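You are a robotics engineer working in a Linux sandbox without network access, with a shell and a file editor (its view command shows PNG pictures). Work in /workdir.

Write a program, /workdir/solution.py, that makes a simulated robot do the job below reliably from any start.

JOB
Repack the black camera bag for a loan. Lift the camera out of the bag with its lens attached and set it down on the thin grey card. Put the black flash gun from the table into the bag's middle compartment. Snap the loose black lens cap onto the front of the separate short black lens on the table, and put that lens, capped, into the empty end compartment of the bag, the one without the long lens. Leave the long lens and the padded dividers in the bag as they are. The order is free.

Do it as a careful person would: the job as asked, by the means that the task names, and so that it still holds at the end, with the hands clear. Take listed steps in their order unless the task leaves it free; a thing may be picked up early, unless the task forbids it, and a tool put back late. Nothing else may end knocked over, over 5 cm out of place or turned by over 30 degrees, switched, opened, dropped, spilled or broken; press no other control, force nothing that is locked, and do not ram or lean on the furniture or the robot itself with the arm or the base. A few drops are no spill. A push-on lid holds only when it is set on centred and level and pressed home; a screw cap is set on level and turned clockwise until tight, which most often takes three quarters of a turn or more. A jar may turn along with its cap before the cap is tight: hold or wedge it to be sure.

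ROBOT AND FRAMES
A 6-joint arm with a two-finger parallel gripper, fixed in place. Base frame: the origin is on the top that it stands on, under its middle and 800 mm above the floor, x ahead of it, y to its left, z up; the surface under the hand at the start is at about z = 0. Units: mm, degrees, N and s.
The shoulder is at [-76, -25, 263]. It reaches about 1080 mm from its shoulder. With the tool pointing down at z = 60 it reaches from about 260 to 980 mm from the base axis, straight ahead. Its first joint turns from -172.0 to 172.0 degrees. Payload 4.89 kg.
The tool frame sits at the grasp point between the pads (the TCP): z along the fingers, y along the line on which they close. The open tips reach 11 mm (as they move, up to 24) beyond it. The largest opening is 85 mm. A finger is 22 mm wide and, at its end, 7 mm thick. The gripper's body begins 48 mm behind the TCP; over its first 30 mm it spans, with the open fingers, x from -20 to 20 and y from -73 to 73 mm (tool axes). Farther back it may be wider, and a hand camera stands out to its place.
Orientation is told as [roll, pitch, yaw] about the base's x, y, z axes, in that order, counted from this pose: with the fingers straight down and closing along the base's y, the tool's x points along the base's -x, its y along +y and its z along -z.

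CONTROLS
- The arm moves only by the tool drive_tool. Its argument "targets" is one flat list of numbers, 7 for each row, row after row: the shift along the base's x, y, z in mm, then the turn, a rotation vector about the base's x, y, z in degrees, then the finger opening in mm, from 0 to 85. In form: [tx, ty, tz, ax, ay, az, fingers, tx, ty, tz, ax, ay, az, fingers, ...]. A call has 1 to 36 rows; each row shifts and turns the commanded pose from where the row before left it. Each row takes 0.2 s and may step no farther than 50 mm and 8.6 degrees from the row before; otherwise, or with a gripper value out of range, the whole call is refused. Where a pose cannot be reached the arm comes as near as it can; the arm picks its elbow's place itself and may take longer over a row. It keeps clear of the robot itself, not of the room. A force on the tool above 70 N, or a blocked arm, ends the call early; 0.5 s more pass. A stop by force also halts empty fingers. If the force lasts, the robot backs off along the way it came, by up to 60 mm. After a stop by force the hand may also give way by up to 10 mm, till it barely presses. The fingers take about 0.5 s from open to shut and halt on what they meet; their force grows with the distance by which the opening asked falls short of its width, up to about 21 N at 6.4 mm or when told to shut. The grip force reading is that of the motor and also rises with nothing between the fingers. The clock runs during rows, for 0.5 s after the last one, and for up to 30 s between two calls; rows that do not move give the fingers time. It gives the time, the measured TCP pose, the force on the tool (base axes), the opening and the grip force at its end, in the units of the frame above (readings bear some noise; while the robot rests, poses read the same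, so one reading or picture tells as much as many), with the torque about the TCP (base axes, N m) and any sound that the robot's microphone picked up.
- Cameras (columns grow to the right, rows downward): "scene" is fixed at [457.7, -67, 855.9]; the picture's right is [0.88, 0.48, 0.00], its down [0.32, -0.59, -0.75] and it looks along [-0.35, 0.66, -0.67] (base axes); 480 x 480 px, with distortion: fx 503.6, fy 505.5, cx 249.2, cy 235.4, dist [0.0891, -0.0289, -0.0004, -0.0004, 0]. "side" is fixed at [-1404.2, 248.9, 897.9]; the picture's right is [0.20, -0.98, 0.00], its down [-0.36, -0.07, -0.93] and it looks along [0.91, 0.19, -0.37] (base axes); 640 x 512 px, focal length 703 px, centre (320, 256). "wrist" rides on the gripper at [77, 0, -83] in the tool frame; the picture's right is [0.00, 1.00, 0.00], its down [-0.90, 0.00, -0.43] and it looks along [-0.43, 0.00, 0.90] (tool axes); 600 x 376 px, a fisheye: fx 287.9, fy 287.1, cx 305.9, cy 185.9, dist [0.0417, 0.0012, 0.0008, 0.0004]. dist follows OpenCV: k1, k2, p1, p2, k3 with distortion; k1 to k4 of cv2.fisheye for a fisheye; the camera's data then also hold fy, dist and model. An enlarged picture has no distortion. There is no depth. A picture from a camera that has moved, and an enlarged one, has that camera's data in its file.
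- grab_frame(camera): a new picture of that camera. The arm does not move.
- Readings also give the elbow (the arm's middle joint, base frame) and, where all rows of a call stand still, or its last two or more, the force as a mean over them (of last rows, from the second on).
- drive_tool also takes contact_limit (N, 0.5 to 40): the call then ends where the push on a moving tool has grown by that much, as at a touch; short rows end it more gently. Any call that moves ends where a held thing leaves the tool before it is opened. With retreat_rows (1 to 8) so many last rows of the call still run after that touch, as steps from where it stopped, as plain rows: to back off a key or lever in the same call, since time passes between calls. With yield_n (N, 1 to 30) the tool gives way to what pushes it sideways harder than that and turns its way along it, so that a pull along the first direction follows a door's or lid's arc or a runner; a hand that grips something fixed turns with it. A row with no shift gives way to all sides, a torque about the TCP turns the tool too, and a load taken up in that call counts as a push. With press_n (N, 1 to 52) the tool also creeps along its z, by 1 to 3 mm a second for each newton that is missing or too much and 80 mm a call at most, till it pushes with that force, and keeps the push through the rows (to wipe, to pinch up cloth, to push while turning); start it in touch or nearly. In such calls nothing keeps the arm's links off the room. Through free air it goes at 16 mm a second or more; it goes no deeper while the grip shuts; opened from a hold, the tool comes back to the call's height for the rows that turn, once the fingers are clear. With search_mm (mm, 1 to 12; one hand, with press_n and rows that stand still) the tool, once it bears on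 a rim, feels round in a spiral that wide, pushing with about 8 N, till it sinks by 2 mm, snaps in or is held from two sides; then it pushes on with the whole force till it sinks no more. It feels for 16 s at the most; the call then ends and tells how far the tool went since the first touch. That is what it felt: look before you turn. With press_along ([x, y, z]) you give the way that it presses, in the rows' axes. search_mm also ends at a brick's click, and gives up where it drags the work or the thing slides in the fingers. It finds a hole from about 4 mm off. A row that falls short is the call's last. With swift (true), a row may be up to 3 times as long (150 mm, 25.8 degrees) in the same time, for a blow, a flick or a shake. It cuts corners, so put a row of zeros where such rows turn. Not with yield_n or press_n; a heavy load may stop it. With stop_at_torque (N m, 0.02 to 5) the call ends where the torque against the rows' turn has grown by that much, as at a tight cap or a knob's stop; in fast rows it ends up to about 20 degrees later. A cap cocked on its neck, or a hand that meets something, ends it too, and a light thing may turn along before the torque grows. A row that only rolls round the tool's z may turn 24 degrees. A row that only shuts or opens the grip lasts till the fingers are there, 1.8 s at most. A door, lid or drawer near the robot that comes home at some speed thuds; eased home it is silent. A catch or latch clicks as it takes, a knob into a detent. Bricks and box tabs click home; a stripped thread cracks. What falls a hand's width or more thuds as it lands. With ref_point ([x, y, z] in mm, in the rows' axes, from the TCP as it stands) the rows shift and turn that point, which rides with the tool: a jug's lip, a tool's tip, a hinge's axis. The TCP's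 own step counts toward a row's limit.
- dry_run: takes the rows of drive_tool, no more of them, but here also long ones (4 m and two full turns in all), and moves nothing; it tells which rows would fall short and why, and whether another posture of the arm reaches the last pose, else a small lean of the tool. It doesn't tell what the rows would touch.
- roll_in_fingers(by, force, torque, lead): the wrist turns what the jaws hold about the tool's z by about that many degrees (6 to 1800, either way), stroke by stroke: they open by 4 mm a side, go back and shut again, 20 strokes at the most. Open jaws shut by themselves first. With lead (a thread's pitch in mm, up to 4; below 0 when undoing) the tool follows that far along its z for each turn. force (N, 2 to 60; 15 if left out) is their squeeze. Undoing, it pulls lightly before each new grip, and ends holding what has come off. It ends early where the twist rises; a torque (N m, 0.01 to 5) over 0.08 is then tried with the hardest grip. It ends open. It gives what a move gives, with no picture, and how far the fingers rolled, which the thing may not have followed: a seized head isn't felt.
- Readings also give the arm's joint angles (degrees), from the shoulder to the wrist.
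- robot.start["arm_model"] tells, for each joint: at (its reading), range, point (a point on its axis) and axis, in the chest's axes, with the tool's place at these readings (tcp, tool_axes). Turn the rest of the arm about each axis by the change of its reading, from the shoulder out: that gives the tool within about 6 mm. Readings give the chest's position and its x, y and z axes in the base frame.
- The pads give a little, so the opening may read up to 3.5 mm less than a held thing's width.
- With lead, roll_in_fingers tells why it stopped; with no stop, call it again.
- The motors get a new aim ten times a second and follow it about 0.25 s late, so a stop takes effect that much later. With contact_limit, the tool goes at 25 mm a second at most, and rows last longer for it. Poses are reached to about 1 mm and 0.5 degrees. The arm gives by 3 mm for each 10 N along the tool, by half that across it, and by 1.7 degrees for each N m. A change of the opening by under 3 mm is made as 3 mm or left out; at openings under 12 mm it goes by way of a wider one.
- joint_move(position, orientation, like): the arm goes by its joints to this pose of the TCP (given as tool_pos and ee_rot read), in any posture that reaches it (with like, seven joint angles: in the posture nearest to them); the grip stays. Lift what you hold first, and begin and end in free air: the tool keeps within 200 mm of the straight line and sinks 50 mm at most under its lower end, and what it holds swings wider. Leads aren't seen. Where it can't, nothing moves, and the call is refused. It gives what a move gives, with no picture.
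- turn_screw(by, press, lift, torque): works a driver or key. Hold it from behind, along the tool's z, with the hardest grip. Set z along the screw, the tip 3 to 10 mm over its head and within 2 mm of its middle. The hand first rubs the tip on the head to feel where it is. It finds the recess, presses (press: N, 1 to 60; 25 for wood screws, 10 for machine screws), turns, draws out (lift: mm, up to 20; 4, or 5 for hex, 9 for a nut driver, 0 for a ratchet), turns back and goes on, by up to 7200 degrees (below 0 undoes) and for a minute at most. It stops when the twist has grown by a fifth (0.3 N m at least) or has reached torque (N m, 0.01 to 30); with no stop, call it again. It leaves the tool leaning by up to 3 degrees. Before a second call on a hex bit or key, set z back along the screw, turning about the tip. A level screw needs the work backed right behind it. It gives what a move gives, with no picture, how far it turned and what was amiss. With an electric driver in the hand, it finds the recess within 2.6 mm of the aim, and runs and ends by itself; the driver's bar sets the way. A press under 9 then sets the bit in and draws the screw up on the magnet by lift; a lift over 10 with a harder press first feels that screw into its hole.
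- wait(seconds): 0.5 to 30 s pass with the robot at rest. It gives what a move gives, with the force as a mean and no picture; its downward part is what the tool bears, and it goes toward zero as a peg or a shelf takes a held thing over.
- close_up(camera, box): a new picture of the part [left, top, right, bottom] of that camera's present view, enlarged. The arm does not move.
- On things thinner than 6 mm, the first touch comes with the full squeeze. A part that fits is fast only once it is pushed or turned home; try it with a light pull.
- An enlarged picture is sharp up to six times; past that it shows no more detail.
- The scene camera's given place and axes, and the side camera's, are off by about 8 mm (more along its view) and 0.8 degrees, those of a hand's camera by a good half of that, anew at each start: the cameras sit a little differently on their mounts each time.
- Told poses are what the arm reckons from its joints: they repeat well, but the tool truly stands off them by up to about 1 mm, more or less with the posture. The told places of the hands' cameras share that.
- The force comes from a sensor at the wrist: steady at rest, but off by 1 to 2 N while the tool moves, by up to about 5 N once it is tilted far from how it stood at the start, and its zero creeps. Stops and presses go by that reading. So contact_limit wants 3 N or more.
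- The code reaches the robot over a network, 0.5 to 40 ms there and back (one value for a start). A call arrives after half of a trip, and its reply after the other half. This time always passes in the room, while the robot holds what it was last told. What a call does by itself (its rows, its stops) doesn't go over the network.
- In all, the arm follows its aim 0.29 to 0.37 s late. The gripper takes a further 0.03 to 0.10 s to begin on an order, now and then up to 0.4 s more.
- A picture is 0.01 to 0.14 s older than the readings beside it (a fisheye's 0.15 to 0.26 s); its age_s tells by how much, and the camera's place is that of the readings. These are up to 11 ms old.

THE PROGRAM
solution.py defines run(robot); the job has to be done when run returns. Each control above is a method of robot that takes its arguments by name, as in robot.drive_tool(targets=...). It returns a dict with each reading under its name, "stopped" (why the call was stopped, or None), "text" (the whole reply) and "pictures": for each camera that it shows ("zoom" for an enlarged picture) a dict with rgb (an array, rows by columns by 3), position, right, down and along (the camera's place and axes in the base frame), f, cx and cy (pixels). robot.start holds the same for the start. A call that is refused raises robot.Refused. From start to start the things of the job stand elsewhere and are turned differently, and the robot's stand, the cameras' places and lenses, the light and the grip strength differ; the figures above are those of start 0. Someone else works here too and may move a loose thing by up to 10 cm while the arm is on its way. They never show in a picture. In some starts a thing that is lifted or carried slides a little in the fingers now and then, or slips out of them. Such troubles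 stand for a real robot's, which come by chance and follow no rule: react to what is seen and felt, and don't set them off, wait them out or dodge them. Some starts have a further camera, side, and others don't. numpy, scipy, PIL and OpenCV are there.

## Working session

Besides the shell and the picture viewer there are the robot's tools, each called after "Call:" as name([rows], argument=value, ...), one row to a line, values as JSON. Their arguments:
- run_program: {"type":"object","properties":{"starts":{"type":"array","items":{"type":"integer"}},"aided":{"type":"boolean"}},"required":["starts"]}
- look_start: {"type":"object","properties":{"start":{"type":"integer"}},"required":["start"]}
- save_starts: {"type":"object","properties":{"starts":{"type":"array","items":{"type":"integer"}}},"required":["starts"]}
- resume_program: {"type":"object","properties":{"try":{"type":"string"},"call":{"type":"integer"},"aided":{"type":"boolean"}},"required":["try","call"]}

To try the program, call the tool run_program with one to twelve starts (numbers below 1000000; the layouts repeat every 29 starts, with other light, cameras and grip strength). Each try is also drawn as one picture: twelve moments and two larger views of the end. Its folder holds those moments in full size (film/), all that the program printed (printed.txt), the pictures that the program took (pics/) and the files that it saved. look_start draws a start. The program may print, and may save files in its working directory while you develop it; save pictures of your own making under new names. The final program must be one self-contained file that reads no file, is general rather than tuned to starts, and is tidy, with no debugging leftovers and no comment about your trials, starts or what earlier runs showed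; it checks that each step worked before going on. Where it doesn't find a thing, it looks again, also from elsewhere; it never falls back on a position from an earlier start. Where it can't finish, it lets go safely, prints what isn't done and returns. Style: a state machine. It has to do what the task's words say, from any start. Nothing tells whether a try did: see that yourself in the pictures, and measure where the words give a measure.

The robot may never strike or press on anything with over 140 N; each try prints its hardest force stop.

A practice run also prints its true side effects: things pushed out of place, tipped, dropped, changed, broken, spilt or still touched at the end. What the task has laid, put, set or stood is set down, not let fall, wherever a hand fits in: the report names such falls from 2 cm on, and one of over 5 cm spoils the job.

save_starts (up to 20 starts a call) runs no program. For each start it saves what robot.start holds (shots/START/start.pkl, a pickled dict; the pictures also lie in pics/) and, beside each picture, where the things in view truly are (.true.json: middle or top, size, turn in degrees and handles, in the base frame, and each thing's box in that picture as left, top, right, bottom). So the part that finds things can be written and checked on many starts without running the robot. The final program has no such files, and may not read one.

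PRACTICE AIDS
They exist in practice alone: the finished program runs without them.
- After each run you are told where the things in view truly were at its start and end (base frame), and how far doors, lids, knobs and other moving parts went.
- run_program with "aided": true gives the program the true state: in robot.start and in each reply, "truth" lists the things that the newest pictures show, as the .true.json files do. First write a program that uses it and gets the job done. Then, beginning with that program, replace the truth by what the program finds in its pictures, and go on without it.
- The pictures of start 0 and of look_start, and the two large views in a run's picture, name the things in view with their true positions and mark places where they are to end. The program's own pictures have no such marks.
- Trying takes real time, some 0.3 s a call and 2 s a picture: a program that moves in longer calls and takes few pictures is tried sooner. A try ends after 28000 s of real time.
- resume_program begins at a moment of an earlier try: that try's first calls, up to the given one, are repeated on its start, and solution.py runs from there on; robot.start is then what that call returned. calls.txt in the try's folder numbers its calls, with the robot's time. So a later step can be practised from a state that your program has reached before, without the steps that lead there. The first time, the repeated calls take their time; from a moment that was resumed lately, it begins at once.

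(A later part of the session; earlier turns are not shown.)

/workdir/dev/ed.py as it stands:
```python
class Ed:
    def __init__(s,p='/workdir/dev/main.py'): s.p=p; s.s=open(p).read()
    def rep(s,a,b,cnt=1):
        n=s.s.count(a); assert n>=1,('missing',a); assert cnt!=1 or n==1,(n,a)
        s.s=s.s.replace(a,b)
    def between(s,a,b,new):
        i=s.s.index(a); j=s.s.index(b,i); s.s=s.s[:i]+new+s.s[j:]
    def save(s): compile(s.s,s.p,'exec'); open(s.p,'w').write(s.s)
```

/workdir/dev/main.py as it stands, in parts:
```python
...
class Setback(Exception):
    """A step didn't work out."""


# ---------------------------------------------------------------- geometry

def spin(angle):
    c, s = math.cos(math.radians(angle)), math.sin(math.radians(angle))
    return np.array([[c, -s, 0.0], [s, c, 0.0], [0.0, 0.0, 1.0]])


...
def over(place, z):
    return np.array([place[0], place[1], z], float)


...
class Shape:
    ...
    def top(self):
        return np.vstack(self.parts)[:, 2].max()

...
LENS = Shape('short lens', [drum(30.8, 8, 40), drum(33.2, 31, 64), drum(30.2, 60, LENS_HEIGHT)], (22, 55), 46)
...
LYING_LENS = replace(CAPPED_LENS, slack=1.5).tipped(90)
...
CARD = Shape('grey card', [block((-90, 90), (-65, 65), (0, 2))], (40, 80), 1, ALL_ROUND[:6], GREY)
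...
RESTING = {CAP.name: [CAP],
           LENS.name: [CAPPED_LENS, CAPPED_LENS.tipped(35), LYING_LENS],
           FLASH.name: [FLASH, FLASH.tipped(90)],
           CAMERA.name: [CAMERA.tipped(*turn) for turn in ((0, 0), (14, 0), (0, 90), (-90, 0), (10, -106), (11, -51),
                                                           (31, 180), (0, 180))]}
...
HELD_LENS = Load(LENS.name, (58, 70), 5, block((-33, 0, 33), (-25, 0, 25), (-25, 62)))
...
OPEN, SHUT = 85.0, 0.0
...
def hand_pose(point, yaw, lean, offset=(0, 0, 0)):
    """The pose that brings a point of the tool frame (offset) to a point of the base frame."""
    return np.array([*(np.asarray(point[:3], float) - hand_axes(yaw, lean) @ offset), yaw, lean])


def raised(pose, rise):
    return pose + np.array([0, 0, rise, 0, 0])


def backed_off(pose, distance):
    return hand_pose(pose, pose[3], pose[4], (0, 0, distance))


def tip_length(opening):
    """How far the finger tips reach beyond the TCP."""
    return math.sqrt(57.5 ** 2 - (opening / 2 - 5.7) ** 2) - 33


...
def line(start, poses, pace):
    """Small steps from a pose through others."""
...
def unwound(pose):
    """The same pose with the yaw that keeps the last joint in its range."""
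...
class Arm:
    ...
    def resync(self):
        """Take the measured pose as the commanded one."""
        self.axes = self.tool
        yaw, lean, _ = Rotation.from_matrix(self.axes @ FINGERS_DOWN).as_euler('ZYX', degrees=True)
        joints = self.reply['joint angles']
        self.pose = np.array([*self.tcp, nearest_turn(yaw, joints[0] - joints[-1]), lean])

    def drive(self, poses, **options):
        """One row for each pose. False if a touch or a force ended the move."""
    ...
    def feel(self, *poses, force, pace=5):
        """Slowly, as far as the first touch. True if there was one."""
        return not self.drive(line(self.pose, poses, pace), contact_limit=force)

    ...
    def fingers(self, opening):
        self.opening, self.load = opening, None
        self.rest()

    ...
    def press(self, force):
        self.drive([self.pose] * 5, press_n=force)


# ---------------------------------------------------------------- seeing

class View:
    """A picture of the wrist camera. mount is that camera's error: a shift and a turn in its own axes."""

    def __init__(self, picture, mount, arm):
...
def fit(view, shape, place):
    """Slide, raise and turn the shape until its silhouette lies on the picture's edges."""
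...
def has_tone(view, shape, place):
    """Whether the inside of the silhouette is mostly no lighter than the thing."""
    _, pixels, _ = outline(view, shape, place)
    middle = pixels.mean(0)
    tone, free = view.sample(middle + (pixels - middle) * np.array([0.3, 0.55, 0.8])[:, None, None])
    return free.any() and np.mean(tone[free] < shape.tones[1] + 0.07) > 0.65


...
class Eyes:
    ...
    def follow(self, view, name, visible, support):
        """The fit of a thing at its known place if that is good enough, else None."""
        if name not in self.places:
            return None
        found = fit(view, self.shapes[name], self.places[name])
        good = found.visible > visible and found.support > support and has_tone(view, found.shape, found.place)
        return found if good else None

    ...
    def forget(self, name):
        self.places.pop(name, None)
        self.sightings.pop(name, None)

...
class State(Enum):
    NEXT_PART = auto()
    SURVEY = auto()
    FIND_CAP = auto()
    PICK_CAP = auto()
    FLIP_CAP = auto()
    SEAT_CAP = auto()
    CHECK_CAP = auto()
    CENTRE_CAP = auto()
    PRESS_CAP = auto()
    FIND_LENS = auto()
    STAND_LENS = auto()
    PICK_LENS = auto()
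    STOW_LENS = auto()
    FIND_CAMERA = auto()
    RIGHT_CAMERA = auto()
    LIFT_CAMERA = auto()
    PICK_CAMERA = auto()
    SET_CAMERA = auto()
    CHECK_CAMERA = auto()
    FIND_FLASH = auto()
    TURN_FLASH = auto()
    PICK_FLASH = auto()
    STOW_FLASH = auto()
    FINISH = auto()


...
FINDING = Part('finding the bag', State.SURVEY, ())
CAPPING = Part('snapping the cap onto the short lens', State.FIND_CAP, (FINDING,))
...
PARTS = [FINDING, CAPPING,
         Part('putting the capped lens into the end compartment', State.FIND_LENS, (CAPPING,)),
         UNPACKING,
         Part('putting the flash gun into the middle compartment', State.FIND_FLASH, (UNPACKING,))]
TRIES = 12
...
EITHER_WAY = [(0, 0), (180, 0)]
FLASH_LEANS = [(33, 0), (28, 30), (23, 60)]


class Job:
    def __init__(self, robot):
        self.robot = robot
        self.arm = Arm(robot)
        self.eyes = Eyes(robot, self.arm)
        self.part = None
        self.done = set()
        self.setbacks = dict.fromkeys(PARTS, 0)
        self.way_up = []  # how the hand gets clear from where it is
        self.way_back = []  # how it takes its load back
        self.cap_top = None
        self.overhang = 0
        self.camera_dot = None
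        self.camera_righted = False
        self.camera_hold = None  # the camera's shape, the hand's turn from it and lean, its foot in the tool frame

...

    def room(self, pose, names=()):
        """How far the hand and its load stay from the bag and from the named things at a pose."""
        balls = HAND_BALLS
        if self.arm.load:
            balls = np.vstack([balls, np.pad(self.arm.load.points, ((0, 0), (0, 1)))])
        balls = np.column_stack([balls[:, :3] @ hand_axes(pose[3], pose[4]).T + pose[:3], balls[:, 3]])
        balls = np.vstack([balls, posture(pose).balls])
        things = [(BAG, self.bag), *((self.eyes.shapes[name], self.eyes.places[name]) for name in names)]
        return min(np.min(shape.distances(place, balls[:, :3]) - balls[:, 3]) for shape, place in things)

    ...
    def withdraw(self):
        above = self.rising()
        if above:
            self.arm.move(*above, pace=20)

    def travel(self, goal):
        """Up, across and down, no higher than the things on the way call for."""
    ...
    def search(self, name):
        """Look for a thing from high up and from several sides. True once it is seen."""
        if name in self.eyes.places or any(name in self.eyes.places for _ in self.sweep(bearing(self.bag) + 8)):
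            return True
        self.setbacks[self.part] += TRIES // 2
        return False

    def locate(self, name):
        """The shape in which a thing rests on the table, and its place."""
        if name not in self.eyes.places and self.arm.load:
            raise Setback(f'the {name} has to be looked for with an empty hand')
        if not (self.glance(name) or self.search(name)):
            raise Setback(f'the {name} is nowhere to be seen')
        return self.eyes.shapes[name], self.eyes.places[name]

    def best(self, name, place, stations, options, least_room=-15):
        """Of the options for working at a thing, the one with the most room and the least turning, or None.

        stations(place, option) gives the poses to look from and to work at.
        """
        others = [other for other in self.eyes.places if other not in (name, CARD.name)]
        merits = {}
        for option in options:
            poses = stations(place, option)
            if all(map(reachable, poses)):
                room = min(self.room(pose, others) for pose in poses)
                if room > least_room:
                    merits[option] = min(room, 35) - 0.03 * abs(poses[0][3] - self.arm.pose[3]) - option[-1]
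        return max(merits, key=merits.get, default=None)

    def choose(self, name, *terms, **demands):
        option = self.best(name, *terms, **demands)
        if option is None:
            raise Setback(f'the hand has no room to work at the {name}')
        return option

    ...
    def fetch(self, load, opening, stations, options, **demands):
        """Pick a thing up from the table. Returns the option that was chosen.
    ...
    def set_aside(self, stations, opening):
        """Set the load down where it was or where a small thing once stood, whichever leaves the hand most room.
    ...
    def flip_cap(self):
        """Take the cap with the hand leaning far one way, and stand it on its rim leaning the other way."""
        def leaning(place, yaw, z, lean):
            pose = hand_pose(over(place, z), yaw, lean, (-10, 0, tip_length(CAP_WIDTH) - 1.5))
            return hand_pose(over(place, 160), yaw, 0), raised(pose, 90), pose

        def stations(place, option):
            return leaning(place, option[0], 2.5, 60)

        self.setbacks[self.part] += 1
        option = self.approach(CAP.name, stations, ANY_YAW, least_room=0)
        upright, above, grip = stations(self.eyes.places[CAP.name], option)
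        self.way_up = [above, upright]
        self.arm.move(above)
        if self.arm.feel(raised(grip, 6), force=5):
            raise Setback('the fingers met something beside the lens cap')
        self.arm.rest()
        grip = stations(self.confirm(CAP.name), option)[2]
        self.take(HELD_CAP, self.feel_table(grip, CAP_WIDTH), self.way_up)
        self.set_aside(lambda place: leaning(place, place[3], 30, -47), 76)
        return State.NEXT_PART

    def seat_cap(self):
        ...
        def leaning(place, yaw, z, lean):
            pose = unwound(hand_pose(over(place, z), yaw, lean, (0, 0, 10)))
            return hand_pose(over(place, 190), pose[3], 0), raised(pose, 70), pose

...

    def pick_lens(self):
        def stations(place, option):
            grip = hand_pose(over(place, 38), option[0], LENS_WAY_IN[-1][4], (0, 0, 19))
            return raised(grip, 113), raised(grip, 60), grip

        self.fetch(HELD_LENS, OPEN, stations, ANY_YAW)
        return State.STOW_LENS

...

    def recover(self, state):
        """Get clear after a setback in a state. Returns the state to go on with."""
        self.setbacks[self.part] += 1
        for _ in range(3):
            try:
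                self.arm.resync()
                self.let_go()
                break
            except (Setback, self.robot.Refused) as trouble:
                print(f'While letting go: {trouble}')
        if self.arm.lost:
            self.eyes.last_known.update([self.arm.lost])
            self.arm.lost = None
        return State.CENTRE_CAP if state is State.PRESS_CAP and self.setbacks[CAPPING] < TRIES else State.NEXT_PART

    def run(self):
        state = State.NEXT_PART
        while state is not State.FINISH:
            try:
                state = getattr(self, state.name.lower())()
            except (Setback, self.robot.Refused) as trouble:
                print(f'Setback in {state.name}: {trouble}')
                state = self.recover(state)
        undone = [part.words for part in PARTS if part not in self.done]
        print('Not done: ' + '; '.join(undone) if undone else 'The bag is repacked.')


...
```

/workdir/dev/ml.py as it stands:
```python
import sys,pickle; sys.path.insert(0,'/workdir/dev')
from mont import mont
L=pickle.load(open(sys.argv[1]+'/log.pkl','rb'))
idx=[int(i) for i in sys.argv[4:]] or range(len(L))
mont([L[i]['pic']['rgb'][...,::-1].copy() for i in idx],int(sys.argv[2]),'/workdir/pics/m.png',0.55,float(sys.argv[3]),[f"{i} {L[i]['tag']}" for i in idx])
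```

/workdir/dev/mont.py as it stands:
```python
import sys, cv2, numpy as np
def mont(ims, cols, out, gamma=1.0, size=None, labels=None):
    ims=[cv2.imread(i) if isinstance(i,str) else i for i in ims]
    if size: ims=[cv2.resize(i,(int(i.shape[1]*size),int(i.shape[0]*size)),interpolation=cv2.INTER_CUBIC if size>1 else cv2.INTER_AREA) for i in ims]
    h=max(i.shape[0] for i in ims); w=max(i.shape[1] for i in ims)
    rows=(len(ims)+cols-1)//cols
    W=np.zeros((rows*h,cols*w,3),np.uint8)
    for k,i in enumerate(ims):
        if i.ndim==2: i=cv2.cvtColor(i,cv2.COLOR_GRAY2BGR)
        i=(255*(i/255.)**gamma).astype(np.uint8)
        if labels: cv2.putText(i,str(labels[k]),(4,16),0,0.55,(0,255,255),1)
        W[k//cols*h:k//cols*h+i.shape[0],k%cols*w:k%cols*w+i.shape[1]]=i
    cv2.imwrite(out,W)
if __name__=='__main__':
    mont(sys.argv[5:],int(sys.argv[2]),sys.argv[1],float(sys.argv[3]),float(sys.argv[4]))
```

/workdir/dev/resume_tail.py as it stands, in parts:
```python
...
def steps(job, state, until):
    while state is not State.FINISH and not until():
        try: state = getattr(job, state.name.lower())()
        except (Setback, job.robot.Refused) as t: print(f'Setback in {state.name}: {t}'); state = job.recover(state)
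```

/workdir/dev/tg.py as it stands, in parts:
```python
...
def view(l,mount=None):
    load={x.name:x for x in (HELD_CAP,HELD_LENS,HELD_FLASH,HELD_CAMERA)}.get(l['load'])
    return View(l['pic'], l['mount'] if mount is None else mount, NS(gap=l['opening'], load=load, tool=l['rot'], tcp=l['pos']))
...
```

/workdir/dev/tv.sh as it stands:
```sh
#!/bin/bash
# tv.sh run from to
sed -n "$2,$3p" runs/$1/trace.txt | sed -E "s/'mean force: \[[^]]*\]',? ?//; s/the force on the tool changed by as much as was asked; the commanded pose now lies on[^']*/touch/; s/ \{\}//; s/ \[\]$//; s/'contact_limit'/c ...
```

View /workdir/pics/m.png

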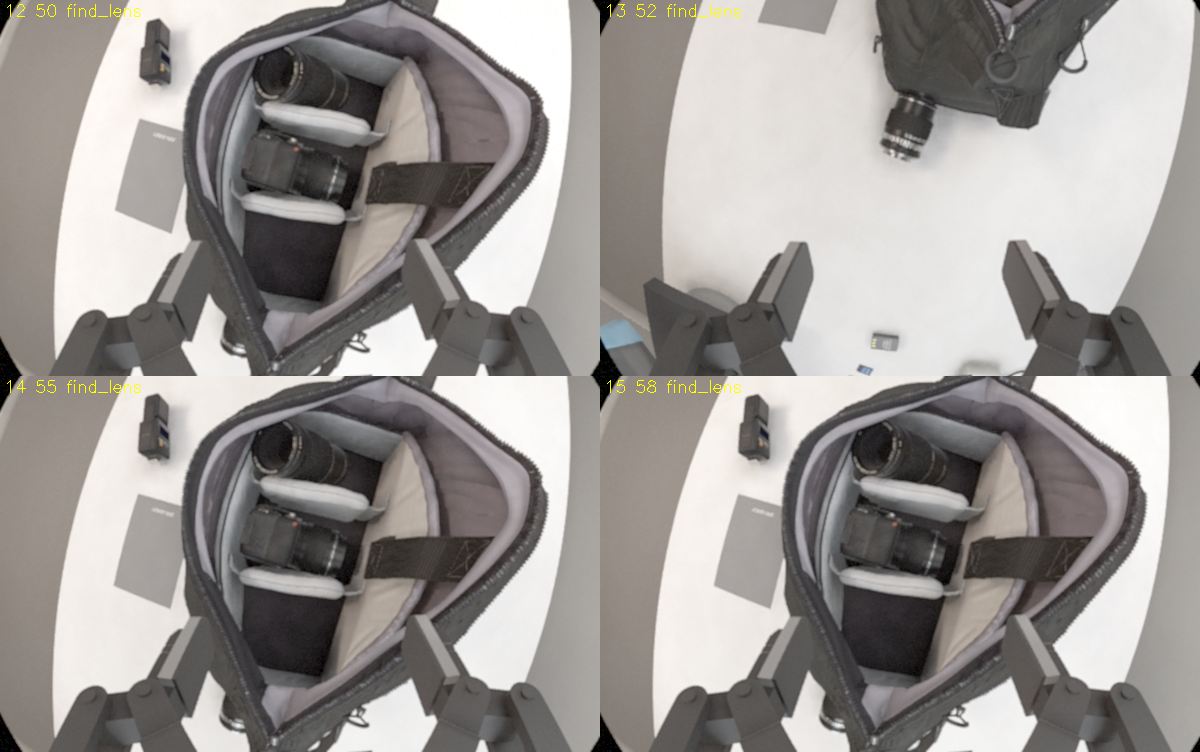

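```bash
cd /workdir && cat > /tmp/e.py <<'EOF'
import sys; sys.path.insert(0,'/workdir/dev')
from ed import Ed
e=Ed()
e.rep('''    """A step didn't work out."""
''','''    """A step didn't work out."""


class Cramped(Setback):
    def __init__(self, name):
        super().__init__(f'the hand has no room to work at the {name}')
        self.name = name
''')
e.rep("""            raise Setback(f'the hand has no room to work at the {name}')
""","""            raise Cramped(name)
""")
e.rep("""    STOW_FLASH = auto()
""","""    STOW_FLASH = auto()
    PULL_CLEAR = auto()
""")
e.rep("""        self.cap_top = None
""","""        self.cramped = None  # the thing that has to be pulled clear
        self.cap_top = None
""")
e.rep("""    def room(self, pose, names=()):""","""    def others(self, name):
        return [other for other in self.eyes.places if other not in (name, CARD.name)]

    def room(self, pose, names=()):""")
e.rep("""        others = [other for other in self.eyes.places if other not in (name, CARD.name)]
        merits = {}
""","""        merits = {}
""")
e.rep("room = min(self.room(pose, others) for pose in poses)","room = min(self.room(pose, self.others(name)) for pose in poses)")
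e.between("""        def leaning(place, yaw, z, lean):
            pose = unwound(hand_pose(over(place, z), yaw, lean, (0, 0, 10)))""","    def pick_lens(self):",'''        def leaning(place, yaw, z, lean):
            pose = unwound(hand_pose(over(place, z), yaw, lean, (0, 0, 10)))
            return hand_pose(over(place, 190), pose[3], 0), raised(pose, 70), pose

        def stations(place, option):
            upright, above, grip = leaning(place, place[3] + option[0], shape.middle, 5 + option[1] / 2)
            return (raised(backed_off(grip, 110), 30), backed_off(grip, 70), grip) if option[2] else (upright, above, grip)

        self.setbacks[self.part] += 1
        shape = self.eyes.shapes[LENS.name]
        tilts = (shape.pitch, 0), (0, 40), (45, 45), (-45, 45), (-90, 55)
        options = [(90 * side, side * tilt, cost) for tilt, cost in tilts for side in (1, -1)]
        option = self.fetch(HELD_LENS, OPEN, stations, options, least_room=-5)
        if option[2]:
            self.set_aside(lambda place: (*stations(place, option), *stations(place, options[0])), OPEN)
        else:
            self.set_aside(lambda place: leaning(place, place[3], LENS.middle, 5 - option[1] / 2), OPEN)
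        return State.NEXT_PART

''')
e.rep('''    def recover(self, state):
''','''    def pull_clear(self):
        """Draw a thing away from what it lies against, with the shut fingers pressed on its top."""
        def room_toward(angle):
            return self.room(hand_pose(over(place, 30) + 80 * spin(angle)[:, 0], angle, 30), self.others(shape.name))

        def stations(place, option):
            tips = over(place, shape.top + 6) - 18 * away
            touch = unwound(hand_pose(tips, heading + option[0], option[1], (0, 0, tip_length(SHUT))))
            return backed_off(touch, 100), raised(touch, 12), raised(touch, -0.6 * shape.top)

        shape, place = self.locate(self.cramped)
        heading = max(range(0, 360, 10), key=room_toward)
        away = spin(heading)[:, 0]
        back, above, lowest = stations(place, self.choose(shape.name, place, stations, PULLING_LEANS, least_room=-70))
        self.arm.fingers(SHUT)
        self.travel(back)
        self.way_up = [back]
        if self.arm.feel(above, force=4):
            raise Setback(f'the fingers met something beside the {shape.name}')
        self.arm.feel(lowest, force=3, pace=2)
        self.arm.drag(55 * away, force=8)
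        self.eyes.forget(shape.name)
        self.eyes.last_known[shape.name] = place + np.r_[40 * away, 0]
        self.way_up = [raised(backed_off(self.arm.pose, 30), 50)]
        self.withdraw()
        self.arm.fingers(OPEN)
        return State.NEXT_PART

    def recover(self, state, trouble):
''')
e.rep("""            except (Setback, self.robot.Refused) as trouble:
                print(f'While letting go: {trouble}')
""","""            except (Setback, self.robot.Refused) as further:
                print(f'While letting go: {further}')
""")
e.rep("""        return State.CENTRE_CAP if state is State.PRESS_CAP and self.setbacks[CAPPING] < TRIES else State.NEXT_PART
""","""        if self.setbacks[self.part] >= TRIES:
            return State.NEXT_PART
        if isinstance(trouble, Cramped) and state in (State.STAND_LENS, State.PICK_CAMERA, State.TURN_FLASH):
            self.cramped = trouble.name
            return State.PULL_CLEAR
        return State.CENTRE_CAP if state is State.PRESS_CAP else State.NEXT_PART
""")
e.rep("state = self.recover(state)","state = self.recover(state, trouble)")
e.rep("""        self.drive([self.pose] * 5, press_n=force)
""","""        self.drive([self.pose] * 5, press_n=force)

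    def drag(self, shift, force):
        \"\"\"Slowly along, pressing down.\"\"\"
        way = [self.pose] * 4 + line(self.pose, [self.pose + np.r_[shift, 0, 0]], 3) + [self.pose + np.r_[shift, 0, 0]]
        self.drive(way, press_n=force, press_along=[0, 0, -1])
        self.resync()
""")
e.rep("""FLASH_LEANS = [(33, 0), (28, 30), (23, 60)]
""","""FLASH_LEANS = [(33, 0), (28, 30), (23, 60)]
PULLING_LEANS = [(0, 30, 0), (0, 45, 10), (0, 60, 25), (180, -30, 5)]
""")
e.save()
EOF
python3 /tmp/e.py; cat dev/resume_tail.py dev/s_cam.py dev/mkres.py
```

```text
def run(robot):
    spy = Spy(robot); job = spy.job = Job(spy)
    job.eyes.mount[:] = MOUNT; job.eyes.bag = np.array(BAG_AT, float); job.arm.opening = job.arm.gap
    for s in (LENS, CAP, CARD, FLASH):
        if s.name in KNOWN: job.eyes.expect(s, np.array(KNOWN[s.name], float))
        else: del job.eyes.sought[s.name]
    for k, p in FIRST.items(): job.eyes.first_seen[k] = np.array(p, float)
    job.eyes.calibrate = lambda: None
    try: script(job)
    except Exception: print(traceback.format_exc()[-700:])
    print('heard', job.arm.heard.replace('heard: ', ' '))
    pickle.dump(spy.log, open('log.pkl', 'wb')); pickle.dump((dict(robot.start), spy.replies), open('replies.pkl', 'wb')); open('trace.txt', 'w').write('\n'.join(spy.calls)+'\n')
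def steps(job, state, until):
    while state is not State.FINISH and not until():
        try: state = getattr(job, state.name.lower())()
        except (Setback, job.robot.Refused) as t: print(f'Setback in {state.name}: {t}'); state = job.recover(state)
def script(job):
    job.done={FINDING,CAPPING,PARTS[2]}; job.part=UNPACKING
    job.eyes.sought[CAMERA.name]=RESTING[CAMERA.name]; job.eyes.last_known[CAMERA.name]=job.arm.tcp
    job.eyes.look()
    steps(job,State.PICK_CAMERA,lambda: UNPACKING in job.done or job.setbacks[UNPACKING]>2)
import sys,pickle,numpy as np
L=pickle.load(open(f'runs/{sys.argv[1]}/log.pkl','rb')); l=L[int(sys.argv[2])]
first={}
for x in L:
    for k,p in x['places'].items(): first.setdefault(k,np.round(p,1).tolist())
print('MOUNT',l['mount'].round(3).tolist(),sep='='); print('BAG_AT',np.round(l['bag'],1).tolist(),sep='=')
print('KNOWN',{k:np.round(p,1).tolist() for k,p in l['places'].items()},sep='='); print('FIRST',first,sep='=')
```

```bash
cd /workdir && sed -i 's/job.recover(state)/job.recover(state, t)/' dev/resume_tail.py && cat > dev/s_lens.py <<'EOF'
def where(job, name):
    t = job.robot.truth.get(name); return t and (t['centre'], t['yaw'], t.get('tilt'))
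def script(job):
    job.done={FINDING,CAPPING}; job.part=PARTS[2]
    job.eyes.sought[LENS.name]=RESTING[LENS.name]; job.eyes.last_known[LENS.name]=job.arm.tcp
    job.locate(LENS.name); print(where(job,'fixed telephoto lens'))
    for _ in range(PULLS):
        job.cramped=LENS.name; job.pull_clear(); job.locate(LENS.name); print('pulled', where(job,'fixed telephoto lens'))
    if FULL: steps(job,State.FIND_LENS,lambda: PARTS[2] in job.done or job.setbacks[PARTS[2]]>=TRIES)
EOF
(cat dev/main.py dev/tail.py dev/resume_tail.py dev/s_lens.py; python3 dev/mkres.py 035_start1044 12; echo "PULLS=2; FULL=False") > solution.py; sed -n 46,50p runs/035_start1044/calls.txt | cut -c1-100
```

```text
46 81.8 s drive_tool
47 84.4 s drive_tool
48 85.5 s drive_tool
49 88.0 s drive_tool
50 88.0 s grab_frame
```

Call:
resume_program(try="runs/035_start1044", call=48, aided=true)

```text
start 1044: the program ran to its end; ended at 130 s after 20 calls; force stops 0; side effects: none; picture: runs/036_start1044/film.png
truly, at the start (base frame, mm): reflex camera middle [267.0, 805.0, 74.0], turned -139.0 degrees; grey card middle [52.0, 722.0, 1.0], turned 179.0 degrees; flash gun middle [2.0, 917.0, 30.0], turned -56.0 degrees; fixed telephoto lens middle [261.0, 385.0, 42.0], turned 111.0 degrees
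truly, at the end (base frame, mm): reflex camera middle [267.0, 805.0, 74.0], turned -140.0 degrees; grey card middle [52.0, 722.0, 1.0], turned 179.0 degrees; flash gun middle [2.0, 917.0, 30.0], turned -56.0 degrees; fixed telephoto lens middle [285.0, 507.0, 33.0], turned 175.0 degrees; zip pull middle [341.0, 594.0, 231.0], turned -84.0 degrees; zip pull middle [416.0, 641.0, 205.0], turned -70.0 degrees; fixed telephoto aperture ring middle [282.0, 478.0, 33.0], turned to 0.0 degrees (shut 0.0, open 45.0); focus ring middle [286.0, 516.0, 33.0], turned to 0.0 degrees (shut 0.0, open 150.0); zip pull middle [290.0, 560.0, 49.0], turned -91.0 degrees; fifty-five millimetre lens cap middle [289.0, 552.0, 33.0], turned -5.0 degrees; zip pull middle [212.0, 620.0, 60.0], turned -169.0 degrees; battery door middle [268.0, 764.0, 115.0], turned to 0.0 degrees (shut 0.0, open 110.0); right padded divider middle [324.0, 758.0, 78.0], turned -90.0 degrees; right divider tab middle [238.0, 752.0, 76.0], turned to 0.0 degrees (shut -70.0, open 70.0); card door middle [244.0, 797.0, 136.0], turned to -0.0 degrees (shut 0.0, open 120.0); camera bag middle [335.0, 819.0, 138.0]
truly, parts that move: card door turns from 0 (shut) to 120 (open) degrees: -0 at the start, -0 to -0 on the way, -0 at the end; battery door turns from 0 (shut) to 110 (open) degrees: 0 at the start, 0 to 0 on the way, 0 at the end; right divider tab turns from -70 (shut) to 70 (open) degrees: 0 at the start, 0 to 0 on the way, 0 at the end; zoom sleeve slides from 0 (shut) to -30 (open) mm: -0 at the start, -0 to -0 on the way, -0 at the end; focus ring turns from 0 (shut) to 150 (open) degrees: 0 at the start, 0 to 0.6 on the way, 0 at the end; fixed telephoto aperture ring turns from 0 (shut) to 45 (open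) degrees: 0 at the start, 0 to 0.3 on the way, 0 at the end
([286.0, 515.0, 33.0], 176.0, 90)
pulled ([286.0, 511.0, 33.0], 176.0, 90)
pulled ([285.0, 507.0, 33.0], 175.0, 90)
heard
```

```bash
cd /workdir && bash dev/tv.sh 036_start1044 3 11 330
```

```text
3 pull_clear t=89.2 n=2 p=[302.6, 458.0, 350.4] r=[-0.3, 15.1, -71.7] F=[0.5, 0.5, 0.1] w=0.0
4 pull_clear t=91.5 n=8 p=[272.9, 449.5, 159.5] r=[-0.5, 45.1, -100.0] F=[2.4, -0.5, 0.4] w=0.0
5 pull_clear t=96.1 n=19 {cl: 4} p=[286.3, 520.1, 101.0] r=[0.2, 45.0, -100.0] F=[1.8, -0.5, 0.0] w=0.0
6 pull_clear t=98.2 n=26 {cl: 3} p=[286.2, 519.8, 91.1] r=[0.2, 45.1, -100.0] F=[2.1, 0.5, 1.6] w=0.0 ['stopped in row 8: touch']
7 pull_clear t=103.7 n=24 {'press_n': 8, 'press_along': [0, 0, -1]} p=[277.8, 464.8, 87.0] r=[0.4, 45.3, -99.8] F=[2.9, -0.1, 6.9] w=0.0
8 pull_clear t=105.6 n=6 p=[273.3, 443.1, 155.9] r=[-0.4, 44.9, -99.9] F=[2.4, -0.2, 0.1] w=0.0
9 pull_clear t=106.7 n=2 p=[273.4, 443.2, 155.9] r=[-0.3, 44.9, -100.2] F=[2.3, -0.1, -0.2] w=85.1
10  t=108.8 n=7 p=[269.7, 426.2, 349.6] r=[-0.1, 15.2, -100.1] F=[0.5, 0.2, -0.4] w=85.1
11  grab_frame
```

```bash
cd /workdir && (cat dev/main.py dev/tail.py dev/resume_tail.py dev/s_lens.py; python3 dev/mkres.py 035_start1044 12; echo "PULLS=0; FULL=True") > solution.py
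```

```text
(no output)
```

Call:
resume_program(try="runs/035_start1044", call=48, aided=true)

```text
start 1044: the program ran to its end; ended at 194 s after 70 calls; force stops 0; side effects: none; picture: runs/037_start1044/film.png
truly, at the start (base frame, mm): reflex camera middle [267.0, 805.0, 74.0], turned -139.0 degrees; grey card middle [52.0, 722.0, 1.0], turned 179.0 degrees; flash gun middle [2.0, 917.0, 30.0], turned -56.0 degrees; fixed telephoto lens middle [261.0, 385.0, 42.0], turned 111.0 degrees
truly, at the end (base frame, mm): reflex camera middle [267.0, 805.0, 74.0], turned -140.0 degrees; grey card middle [52.0, 722.0, 1.0], turned 179.0 degrees; flash gun middle [2.0, 917.0, 30.0], turned -56.0 degrees; fixed telephoto lens middle [286.0, 515.0, 33.0], turned 176.0 degrees; fixed telephoto aperture ring middle [284.0, 486.0, 33.0], turned to 0.0 degrees (shut 0.0, open 45.0); focus ring middle [287.0, 524.0, 33.0], turned to 0.6 degrees (shut 0.0, open 150.0); zip pull middle [291.0, 566.0, 48.0], turned 13.0 degrees; fifty-five millimetre lens cap middle [289.0, 560.0, 33.0], turned -4.0 degrees; zip pull middle [341.0, 594.0, 231.0], turned -84.0 degrees; zip pull middle [212.0, 620.0, 60.0], turned -169.0 degrees; zip pull middle [416.0, 641.0, 205.0], turned -70.0 degrees; right padded divider middle [324.0, 758.0, 78.0], turned -90.0 degrees; camera battery middle [356.0, 124.0, 7.0], turned -82.0 degrees; right divider tab middle [238.0, 752.0, 76.0], turned to 0.0 degrees (shut -70.0, open 70.0); battery door middle [268.0, 764.0, 115.0], turned to 0.0 degrees (shut 0.0, open 110.0); card door middle [244.0, 797.0, 136.0], turned to -0.0 degrees (shut 0.0, open 120.0)
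truly, parts that move: focus ring turns from 0 (shut) to 150 (open) degrees: 0.6 at the start, 0.6 to 0.6 on the way, 0.6 at the end; fixed telephoto aperture ring turns from 0 (shut) to 45 (open) degrees: 0 at the start, 0 to 0 on the way, 0 at the end; battery door turns from 0 (shut) to 110 (open) degrees: 0 at the start, 0 to 0 on the way, 0 at the end; right divider tab turns from -70 (shut) to 70 (open) degrees: 0 at the start, 0 to 0 on the way, 0 at the end; card door turns from 0 (shut) to 120 (open) degrees: -0 at the start, -0 to -0 on the way, -0 at the end; zoom ring turns from 0 (shut) to 70 (open) degrees: 0 at the start, 0 to 0 on the way, 0 at the end; mode dial turns from 0 (shut) to 180 (open) degrees: 0 at the start, 0 to 0 on the way, 0 at the end; zoom sleeve slides from 0 (shut) to -30 (open) mm: -0 at the start, -0 to -0 on the way, -0 at the end
([286.0, 515.0, 33.0], 176.0, 90)
Setback in STAND_LENS: the short lens is no longer under the hand
Setback in STAND_LENS: the short lens is no longer under the hand
Setback in STAND_LENS: the short lens is no longer under the hand
Setback in STAND_LENS: the short lens is no longer under the hand
Setback in STAND_LENS: the short lens is no longer under the hand
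Setback in STAND_LENS: the short lens is no longer under the hand
heard
```

```bash
cd /workdir && bash dev/tv.sh 037_start1044 3 12 150; python3 dev/ml.py runs/037_start1044 2 0.9 2 3; cat dev/replay.py | head -40
```

```text
3 find_lens t=90.8 n=10 p=[328.9, 746.9, 360.6] r=[-0.5, 25.1, -73.6] F=[1.1, 0.8, 0.4] w=84.8
4 find_lens grab_frame
5 stand_lens t=95.5 n=14 p=[279.6, 426.7, 141.2] r=[0.1, 49.9, -93.9] F=[2.6, 0.0, 0.1] w=84.8
6 stand_lens grab_frame
7 stand_lens t=96.8 n=2 p=[279.6, 426.7, 141.3] r=[0.1, 49.9, -93.9] F=[2.7, 0.2, 0.5] w=84.8
8 stand_lens t=98.3 n=4 p=[281.8, 454.5, 83.9] r=[0.2, 50.1, -93.8] F=[2.6, 0.0, 0.0] w=84.8
9 stand_lens grab_frame
10 recover t=100.4 n=6 p=[279.2, 423.3, 140.7] r=[0.2, 50.1, -93.8] F=[2.5, -0.2, -0.3] w=85.1
11 recover t=101.5 n=2 p=[279.2, 423.3, 140.7] r=[0.2, 50.1, -93.8] F=[2.2, 0.1, -0.2] w=85.1
12 find_lens t=105.2 n=15 p=[329.7, 746.7, 361.7] r=[-0.3, 24.7, -73.4] F=[0.7, 0.4, -0.1] w=84.8
"""replay.py RUN FROM TO: runs dev/main.py on the logged replies and tells what the eyes made of each picture."""
import sys,pickle; sys.path.insert(0,'/workdir/dev')
from main import *
import main
class Fake:
    class Refused(Exception): pass
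    def __init__(s,d): s.start,s.replies=pickle.load(open(f'/workdir/runs/{d}/replies.pkl','rb')); s.n=0; s.stop=1e9
    def __getattr__(s,name):
        def call(**kw):
            if s.n>=min(len(s.replies),s.stop): raise SystemExit
            k,r=s.replies[s.n]; s.n+=1
            if k!=name: print('DIVERGED at',s.n,k,name); raise SystemExit
            return r
        return call
def show(f): return f and f'{f.shape.name}{(f.shape.pitch,f.shape.roll)} {f.place.round(1).tolist()} {f.visible:.2f}*{f.support:.2f}'
def setup(d,a,b):
    robot=Fake(d); robot.stop=b; job=Job(robot); Job.dev=lambda *x: None
    fo,no,de=Eyes.follow,Eyes.note,main.detect
    def follow(self,view,name,*r):
        if robot.n>=a and name in self.places: print(robot.n,'follow',show(fit(view,self.shapes[name],self.places[name])))
        return fo(self,view,name,*r)
    def note(self,view,found):
        no(self,view,found)
        if robot.n>=a: print(robot.n,'   note',show(found),self.places[found.shape.name].round(1).tolist())
    Eyes.follow,Eyes.note=follow,note
    return robot,job
if __name__=='__main__':
    robot,job=setup(sys.argv[1],int(sys.argv[2]),int(sys.argv[3])); job.run()
```

View /workdir/pics/m.png

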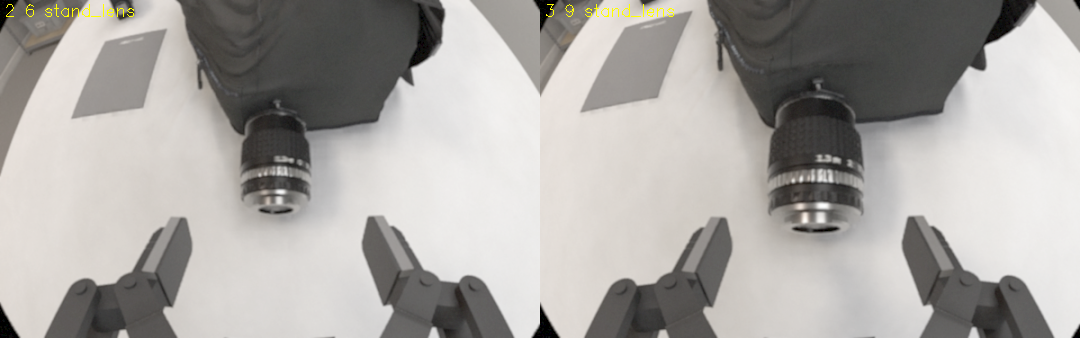

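```bash
cd /workdir && cat dev/tg.py | head -20; PYTHONPATH=$PYTHONPATH:dev python3 - <<'EOF'
import pickle, numpy as np
from main import *
from tg import view
L=pickle.load(open('/workdir/runs/037_start1044/log.pkl','rb'))
for i in (0,2,3,6,7):
    v=view(L[i]); p=L[i]['places'].get('short lens',np.array([286,519,0,-4.]))
    f=fit(v,LYING_LENS,p); print(i,L[i]['tag'],p.round(1),f.place.round(1),round(f.visible,2),round(f.support,2),has_tone(v,f.shape,f.place))
EOF
```

```text
import sys,pickle,glob; sys.path.insert(0,'/workdir/dev')
from main import *
from types import SimpleNamespace as NS
def view(l,mount=None):
    load={x.name:x for x in (HELD_CAP,HELD_LENS,HELD_FLASH,HELD_CAMERA)}.get(l['load'])
    return View(l['pic'], l['mount'] if mount is None else mount, NS(gap=l['opening'], load=load, tool=l['rot'], tcp=l['pos']))
def inner(v,shape,place):
    _, pixels, _ = outline(v, shape, place)
    middle = pixels.mean(0)
    tone, free = v.sample(middle + (pixels - middle) * np.array([0.3, 0.55, 0.8])[:, None, None])
    return np.percentile(tone[free],[35,65]).round(2).tolist() if free.any() else None
if __name__=='__main__':
    L=pickle.load(open('runs/018_start12/log.pkl','rb'))
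    for i,sh in ((4,CAP),(5,CAP),(8,CAP),(11,CAP),(12,LENS),(14,LENS),(18,LENS)):
        l=L[i]; v=view(l); f=fit(v,sh,l['places'][sh.name]); print(i,l['places'][sh.name].round(1),f.place.round(1),round(f.visible,2),round(f.support,2),inner(v,sh,f.place),has_tone(v,sh,f.place),l['mount'].round(1))
    print([ (l['tag'],l['truth'].get('fixed telephoto lens',{}).get('centre')) for l in L[11:19]])
    for d in sorted(glob.glob('runs/01[58]_*')):
        L=pickle.load(open(d+'/log.pkl','rb')); R={}
        for i,l in enumerate(L[:-1]):
            if l['pic']['rgb'].shape[0]!=376: continue
0 2  [286. 519.   0.  -4.] [285.7 518.7  -5.1  -3.9] 0.78 0.91 True
2 6 stand_lens [285.7 518.7   0.  356.2] [285.7 513.6   3.2 356. ] 0.72 0.6 True
3 9 stand_lens [285.8 515.2   0.  356. ] [285.8 512.5   2.6 356. ] 0.72 0.55 True
6 17 stand_lens [285.8 518.6   0.   -4. ] [285.8 513.8   2.9  -4.1] 0.72 0.61 True
7 20 stand_lens [285.9 515.2   0.   -4.1] [285.7 512.5   2.4  -4.1] 0.72 0.57 True
```

```bash
cd /workdir && cat > /tmp/e.py <<'EOF'
import sys; sys.path.insert(0,'/workdir/dev')
from ed import Ed
e=Ed()
e.rep("""            found = self.follow(view, name, *((0.15, 0.6) if name in wanted else (0.8, 0.75)))
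            if not found or (len(shapes) > 1 and name in wanted and found.support < 0.85):
""","""            fallen = len(shapes) > 1
            found = self.follow(view, name, *((0.15, 0.45 if fallen else 0.6) if name in wanted else (0.8, 0.75)))
            if not found or (fallen and name in wanted and found.support < 0.85):
""")
e.save()
EOF
python3 /tmp/e.py; (cat dev/main.py dev/tail.py dev/resume_tail.py dev/s_lens.py; python3 dev/mkres.py 035_start1044 12; echo "PULLS=0; FULL=True") > solution.py
```

```text
(no output)
```

Call:
resume_program(try="runs/035_start1044", call=48, aided=true)

```text
start 1044: the program ran to its end; ended at 328 s after 123 calls; force stops 0; side effects: none; picture: runs/038_start1044/film.png
truly, at the start (base frame, mm): reflex camera middle [267.0, 805.0, 74.0], turned -139.0 degrees; grey card middle [52.0, 722.0, 1.0], turned 179.0 degrees; flash gun middle [2.0, 917.0, 30.0], turned -56.0 degrees; fixed telephoto lens middle [261.0, 385.0, 42.0], turned 111.0 degrees
truly, at the end (base frame, mm): reflex camera middle [267.0, 805.0, 74.0], turned -140.0 degrees; grey card middle [52.0, 722.0, 1.0], turned 179.0 degrees; flash gun middle [2.0, 917.0, 30.0], turned -56.0 degrees; fixed telephoto lens middle [267.0, 376.0, 33.0], turned -123.0 degrees; focus ring middle [259.0, 381.0, 33.0], turned to 5.7 degrees (shut 0.0, open 150.0); fixed telephoto aperture ring middle [292.0, 360.0, 33.0], turned to 0.0 degrees (shut 0.0, open 45.0); fifty-five millimetre lens cap middle [230.0, 401.0, 33.0], turned 57.0 degrees; zip pull middle [290.0, 560.0, 49.0], turned -91.0 degrees; zip pull middle [212.0, 620.0, 60.0], turned -169.0 degrees; zip pull middle [341.0, 594.0, 231.0], turned -84.0 degrees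; camera battery middle [356.0, 124.0, 7.0], turned -82.0 degrees; zip pull middle [416.0, 641.0, 205.0], turned -70.0 degrees; memory card middle [336.0, 27.0, 1.0], turned -100.0 degrees; right divider tab middle [238.0, 752.0, 76.0], turned to 0.0 degrees (shut -70.0, open 70.0); right padded divider middle [324.0, 758.0, 78.0], turned -90.0 degrees; battery door middle [268.0, 764.0, 115.0], turned to 0.0 degrees (shut 0.0, open 110.0)
truly, parts that move: focus ring turns from 0 (shut) to 150 (open) degrees: 0.6 at the start, 0.6 to 5.8 on the way, 5.7 at the end; fixed telephoto aperture ring turns from 0 (shut) to 45 (open) degrees: 0 at the start, 0 to 0 on the way, 0 at the end; battery door turns from 0 (shut) to 110 (open) degrees: 0 at the start, 0 to 0 on the way, 0 at the end; right divider tab turns from -70 (shut) to 70 (open) degrees: 0 at the start, 0 to 0 on the way, 0 at the end; card door turns from 0 (shut) to 120 (open) degrees: -0 at the start, -0 to -0 on the way, -0 at the end; zoom ring turns from 0 (shut) to 70 (open) degrees: 0 at the start, 0 to 0 on the way, 0 at the end; mode dial turns from 0 (shut) to 180 (open) degrees: 0 at the start, 0 to 0 on the way, 0 at the end; zoom sleeve slides from 0 (shut) to -30 (open) mm: -0.1 at the start, -0.1 to -0.1 on the way, -0.1 at the end
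([286.0, 515.0, 33.0], 176.0, 90)
down [-0.1, 0.5, 0.9]; Setback in STAND_LENS: the short lens slipped out of the fingers
Setback in STAND_LENS: the short lens slipped out of the fingers
down [0.1, 0.2, 1.3]; Setback in STOW_LENS: the short lens slipped out of the fingers
down [-0.0, -0.0, -0.6]; Setback in STAND_LENS: the fingers met something beside the short lens
Setback in STAND_LENS: the fingers met something beside the short lens
heard  thud
```

```bash
cd /workdir && python3 - <<'EOF'
import pickle,re
st,R=pickle.load(open('runs/038_start1044/replies.pkl','rb'))
tr=open('runs/038_start1044/trace.txt').read().split('\n')
for i,(n,r) in enumerate(R):
    if n!='drive_tool' or not re.search('stand_lens|stow_lens|pick_lens',tr[i]): continue
    t=[x for x in r.get('truth',[]) if x['name']=='fixed telephoto lens']
    if r['opening']<80 or r['stopped']:
        print(i+1,tr[i].split()[1][:5],r['time_s'],[round(v) for v in r['tool_pos']],[round(v) for v in r['ee_rot'][1:]],'w',r['opening'],'F',[round(v) for v in r['contact_force']],t and ([round(v) for v in t[0]['centre']],t[0].get('tilt')),(r['stopped'] or '')[:25])
EOF
```

```text
11 stand 104.2 [285, 506, 40] [50, -94] w 66.0 F [3, 0, 0] ([286, 515, 33], 90) 
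12 stand 105.9 [285, 506, 69] [50, -94] w 66.0 F [3, 0, -4] ([286, 515, 63], 90) 
13 stand 110.3 [311, 304, 141] [50, -61] w 66.0 F [2, 2, -4] ([306, 312, 134], 90) 
14 stand 111.8 [295, 329, 85] [50, -60] w 66.0 F [2, 2, -4] ([290, 337, 78], 90) 
15 stand 113.3 [269, 377, 55] [50, -60] w 66.0 F [2, 1, -4] ([264, 385, 48], 90) 
16 stand 115.4 [268, 377, 40] [50, -60] w 66.0 F [3, 2, -3] ([263, 385, 33], 90) stopped in row 8: the for
29 stand 139.6 [258, 394, 42] [-40, -60] w 66.0 F [0, -4, -1] ([263, 384, 33], 90) 
30 stand 141.7 [258, 395, 76] [-40, -60] w 51.5 F [-1, -5, 6] ([263, 384, 33], 90) stopped in row 5: the hel
44 stand 166.7 [258, 393, 41] [-40, -60] w 66.0 F [0, -4, -2] ([263, 384, 33], 90) 
45 stand 168.6 [257, 394, 71] [-40, -60] w 64.0 F [0, -4, -6] ([263, 384, 43], 90) 
46 stand 170.2 [258, 393, 182] [-36, -60] w 0.0 F [0, -3, -2] ([267, 387, 33], 90) stopped in row 5: the hel
58 stand 192.4 [260, 395, 40] [-40, -61] w 66.0 F [0, -4, -1] ([265, 385, 33], 90) 
59 stand 194.4 [260, 394, 70] [-40, -61] w 66.0 F [0, -4, -6] ([265, 385, 63], 90) 
60 stand 197.6 [263, 390, 190] [0, -60] w 66.0 F [0, 0, -4] ([265, 387, 178], 50) 
61 stand 200.3 [266, 382, 122] [50, -60] w 66.0 F [2, 2, -3] ([263, 388, 111], 0) 
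62 stand 201.8 [267, 383, 67] [50, -60] w 66.0 F [2, 1, -3] ([263, 389, 56], 0) 
63 stand 203.8 [267, 382, 54] [50, -60] w 66.0 F [2, 2, -3] ([263, 389, 42], 0) stopped in row 7: the for
76 pick_ 226.4 [261, 392, 57] [-14, -75] w 66.3 F [-1, -2, 2] ([262, 388, 42], 0) 
77 pick_ 228.1 [261, 393, 86] [-14, -75] w 66.3 F [0, -2, -4] ([262, 389, 72], 0) 
78 stow_ 230.3 [285, 510, 290] [-10, -72] w 0.0 F [0, -1, 0] ([372, 508, 33], 90) stopped in row 8: the hel
90 stand 250.0 [485, 539, 42] [28, -75] w 66.0 F [0, -1, 1] ([485, 539, 33], 90) 
91 stand 251.7 [485, 539, 72] [28, -75] w 66.3 F [1, 0, -4] ([485, 539, 63], 90) 
92 stand 255.8 [292, 335, 170] [27, -60] w 66.3 F [1, 1, -3] ([291, 335, 161], 90) 
93 stand 257.4 [282, 351, 104] [28, -60] w 66.3 F [1, 0, -3] ([282, 351, 95], 90) 
94 stand 258.9 [267, 379, 56] [28, -60] w 66.3 F [1, 1, -3] ([267, 379, 48], 90) 
95 stand 260.9 [267, 379, 42] [28, -60] w 66.3 F [1, 1, -2] ([267, 379, 33], 90) stopped in row 8: the for
108 stand 291.0 [265, 384, 69] [-40, 46] w 85.1 F [2, -2, 0] ([267, 378, 33], 90) stopped in row 9: the for
121 stand 324.1 [263, 381, 68] [-40, 60] w 85.5 F [2, -2, 0] ([267, 377, 33], 89) stopped in row 10: the fo
```

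```bash
cd /workdir && PYTHONPATH=$PYTHONPATH:dev python3 - <<'EOF'
import pickle, numpy as np
from main import *
from tg import view
L=pickle.load(open('/workdir/runs/038_start1044/log.pkl','rb'))
for i,l in enumerate(L):
    if int(l['tag'].split()[0])<95: continue
    t=l['truth']['fixed telephoto lens']; c=l['truth']['fifty-five millimetre lens cap']['centre']
    p=l['places'].get('short lens')
    print(i,l['tag'],None if p is None else p.round().tolist(),l['shapes']['short lens'],t['centre'],round(np.degrees(np.arctan2(c[1]-t['centre'][1],c[0]-t['centre'][0]))-90))
EOF
bash dev/tv.sh 038_start1044 96 108 130; python3 dev/ml.py runs/038_start1044 3 0.7 $(python3 -c "
import pickle
L=pickle.load(open('/workdir/runs/038_start1044/log.pkl','rb'))
print(*[i for i,l in enumerate(L) if 97<int(l['tag'].split()[0])<122 and l['pic']['rgb'].shape[0]==376][-6:])")
```

```text
24 99 find_lens None (90, 0) [266.0, 379.0, 33.0] 29
25 101 find_lens None (90, 0) [266.0, 379.0, 33.0] 29
26 103 stand_lens [264.0, 382.0, 0.0, 29.0] (90, 0) [266.0, 379.0, 33.0] 29
27 106 stand_lens [264.0, 383.0, 0.0, 29.0] (90, 0) [266.0, 379.0, 33.0] 29
28 112 find_lens [262.0, 385.0, 0.0, 209.0] (90, 0) [266.0, 378.0, 33.0] 41
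29 114 stand_lens [262.0, 385.0, 0.0, 209.0] (90, 0) [266.0, 378.0, 33.0] 41
30 116 stand_lens [263.0, 381.0, 0.0, 41.0] (90, 0) [266.0, 378.0, 33.0] 41
31 119 stand_lens [263.0, 381.0, 0.0, 41.0] (90, 0) [266.0, 378.0, 33.0] 41
96 stand_lens t=262.1 n=2 p=[266.5, 379.0, 41.5] r=[-0.1, 27.7, -60.1] F=[0.8, 0.7, 1.0] w=85.1
97 stand_lens t=264.8 n=10 p=[292.1, 335.2, 170.1] r=[-0.1, 27.7, -60.1] F=[0.7, 0.2, 0.8] w=85.1
98 find_lens t=268.5 n=15 p=[328.8, 747.1, 362.7] r=[0.0, 24.5, -73.3] F=[1.1, 0.3, 0.8] w=85.1
99 find_lens grab_frame
100 find_lens t=273.1 n=12 p=[309.2, 368.1, 349.3] r=[0.1, 15.0, -73.5] F=[0.6, 0.3, 0.7] w=85.1
101 find_lens grab_frame
102 stand_lens t=276.1 n=7 p=[263.6, 382.3, 189.8] r=[-0.3, 0.3, -60.5] F=[0.4, -0.9, 0.5] w=85.1
103 stand_lens grab_frame
104 stand_lens t=277.6 n=2 p=[263.5, 382.3, 189.9] r=[0.1, 0.0, -60.5] F=[0.2, -0.7, 0.8] w=85.1
105 stand_lens t=279.9 n=8 p=[261.1, 388.6, 111.2] r=[0.1, -39.9, -60.5] F=[0.4, -4.1, -1.1] w=85.1
106 stand_lens grab_frame
107 stand_lens t=288.6 n=36 {cl: 5} p=[264.6, 384.7, 74.8] r=[0.3, -40.2, 28.9] F=[1.6, -3.0, -0.3] w=85.1
108 stand_lens t=291.0 n=36 {cl: 5} p=[265.0, 384.0, 69.2] r=[0.3, -40.2, 46.1] F=[1.6, -2.0, -0.2] w=85.1 ['stopped in row 9: tou
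```

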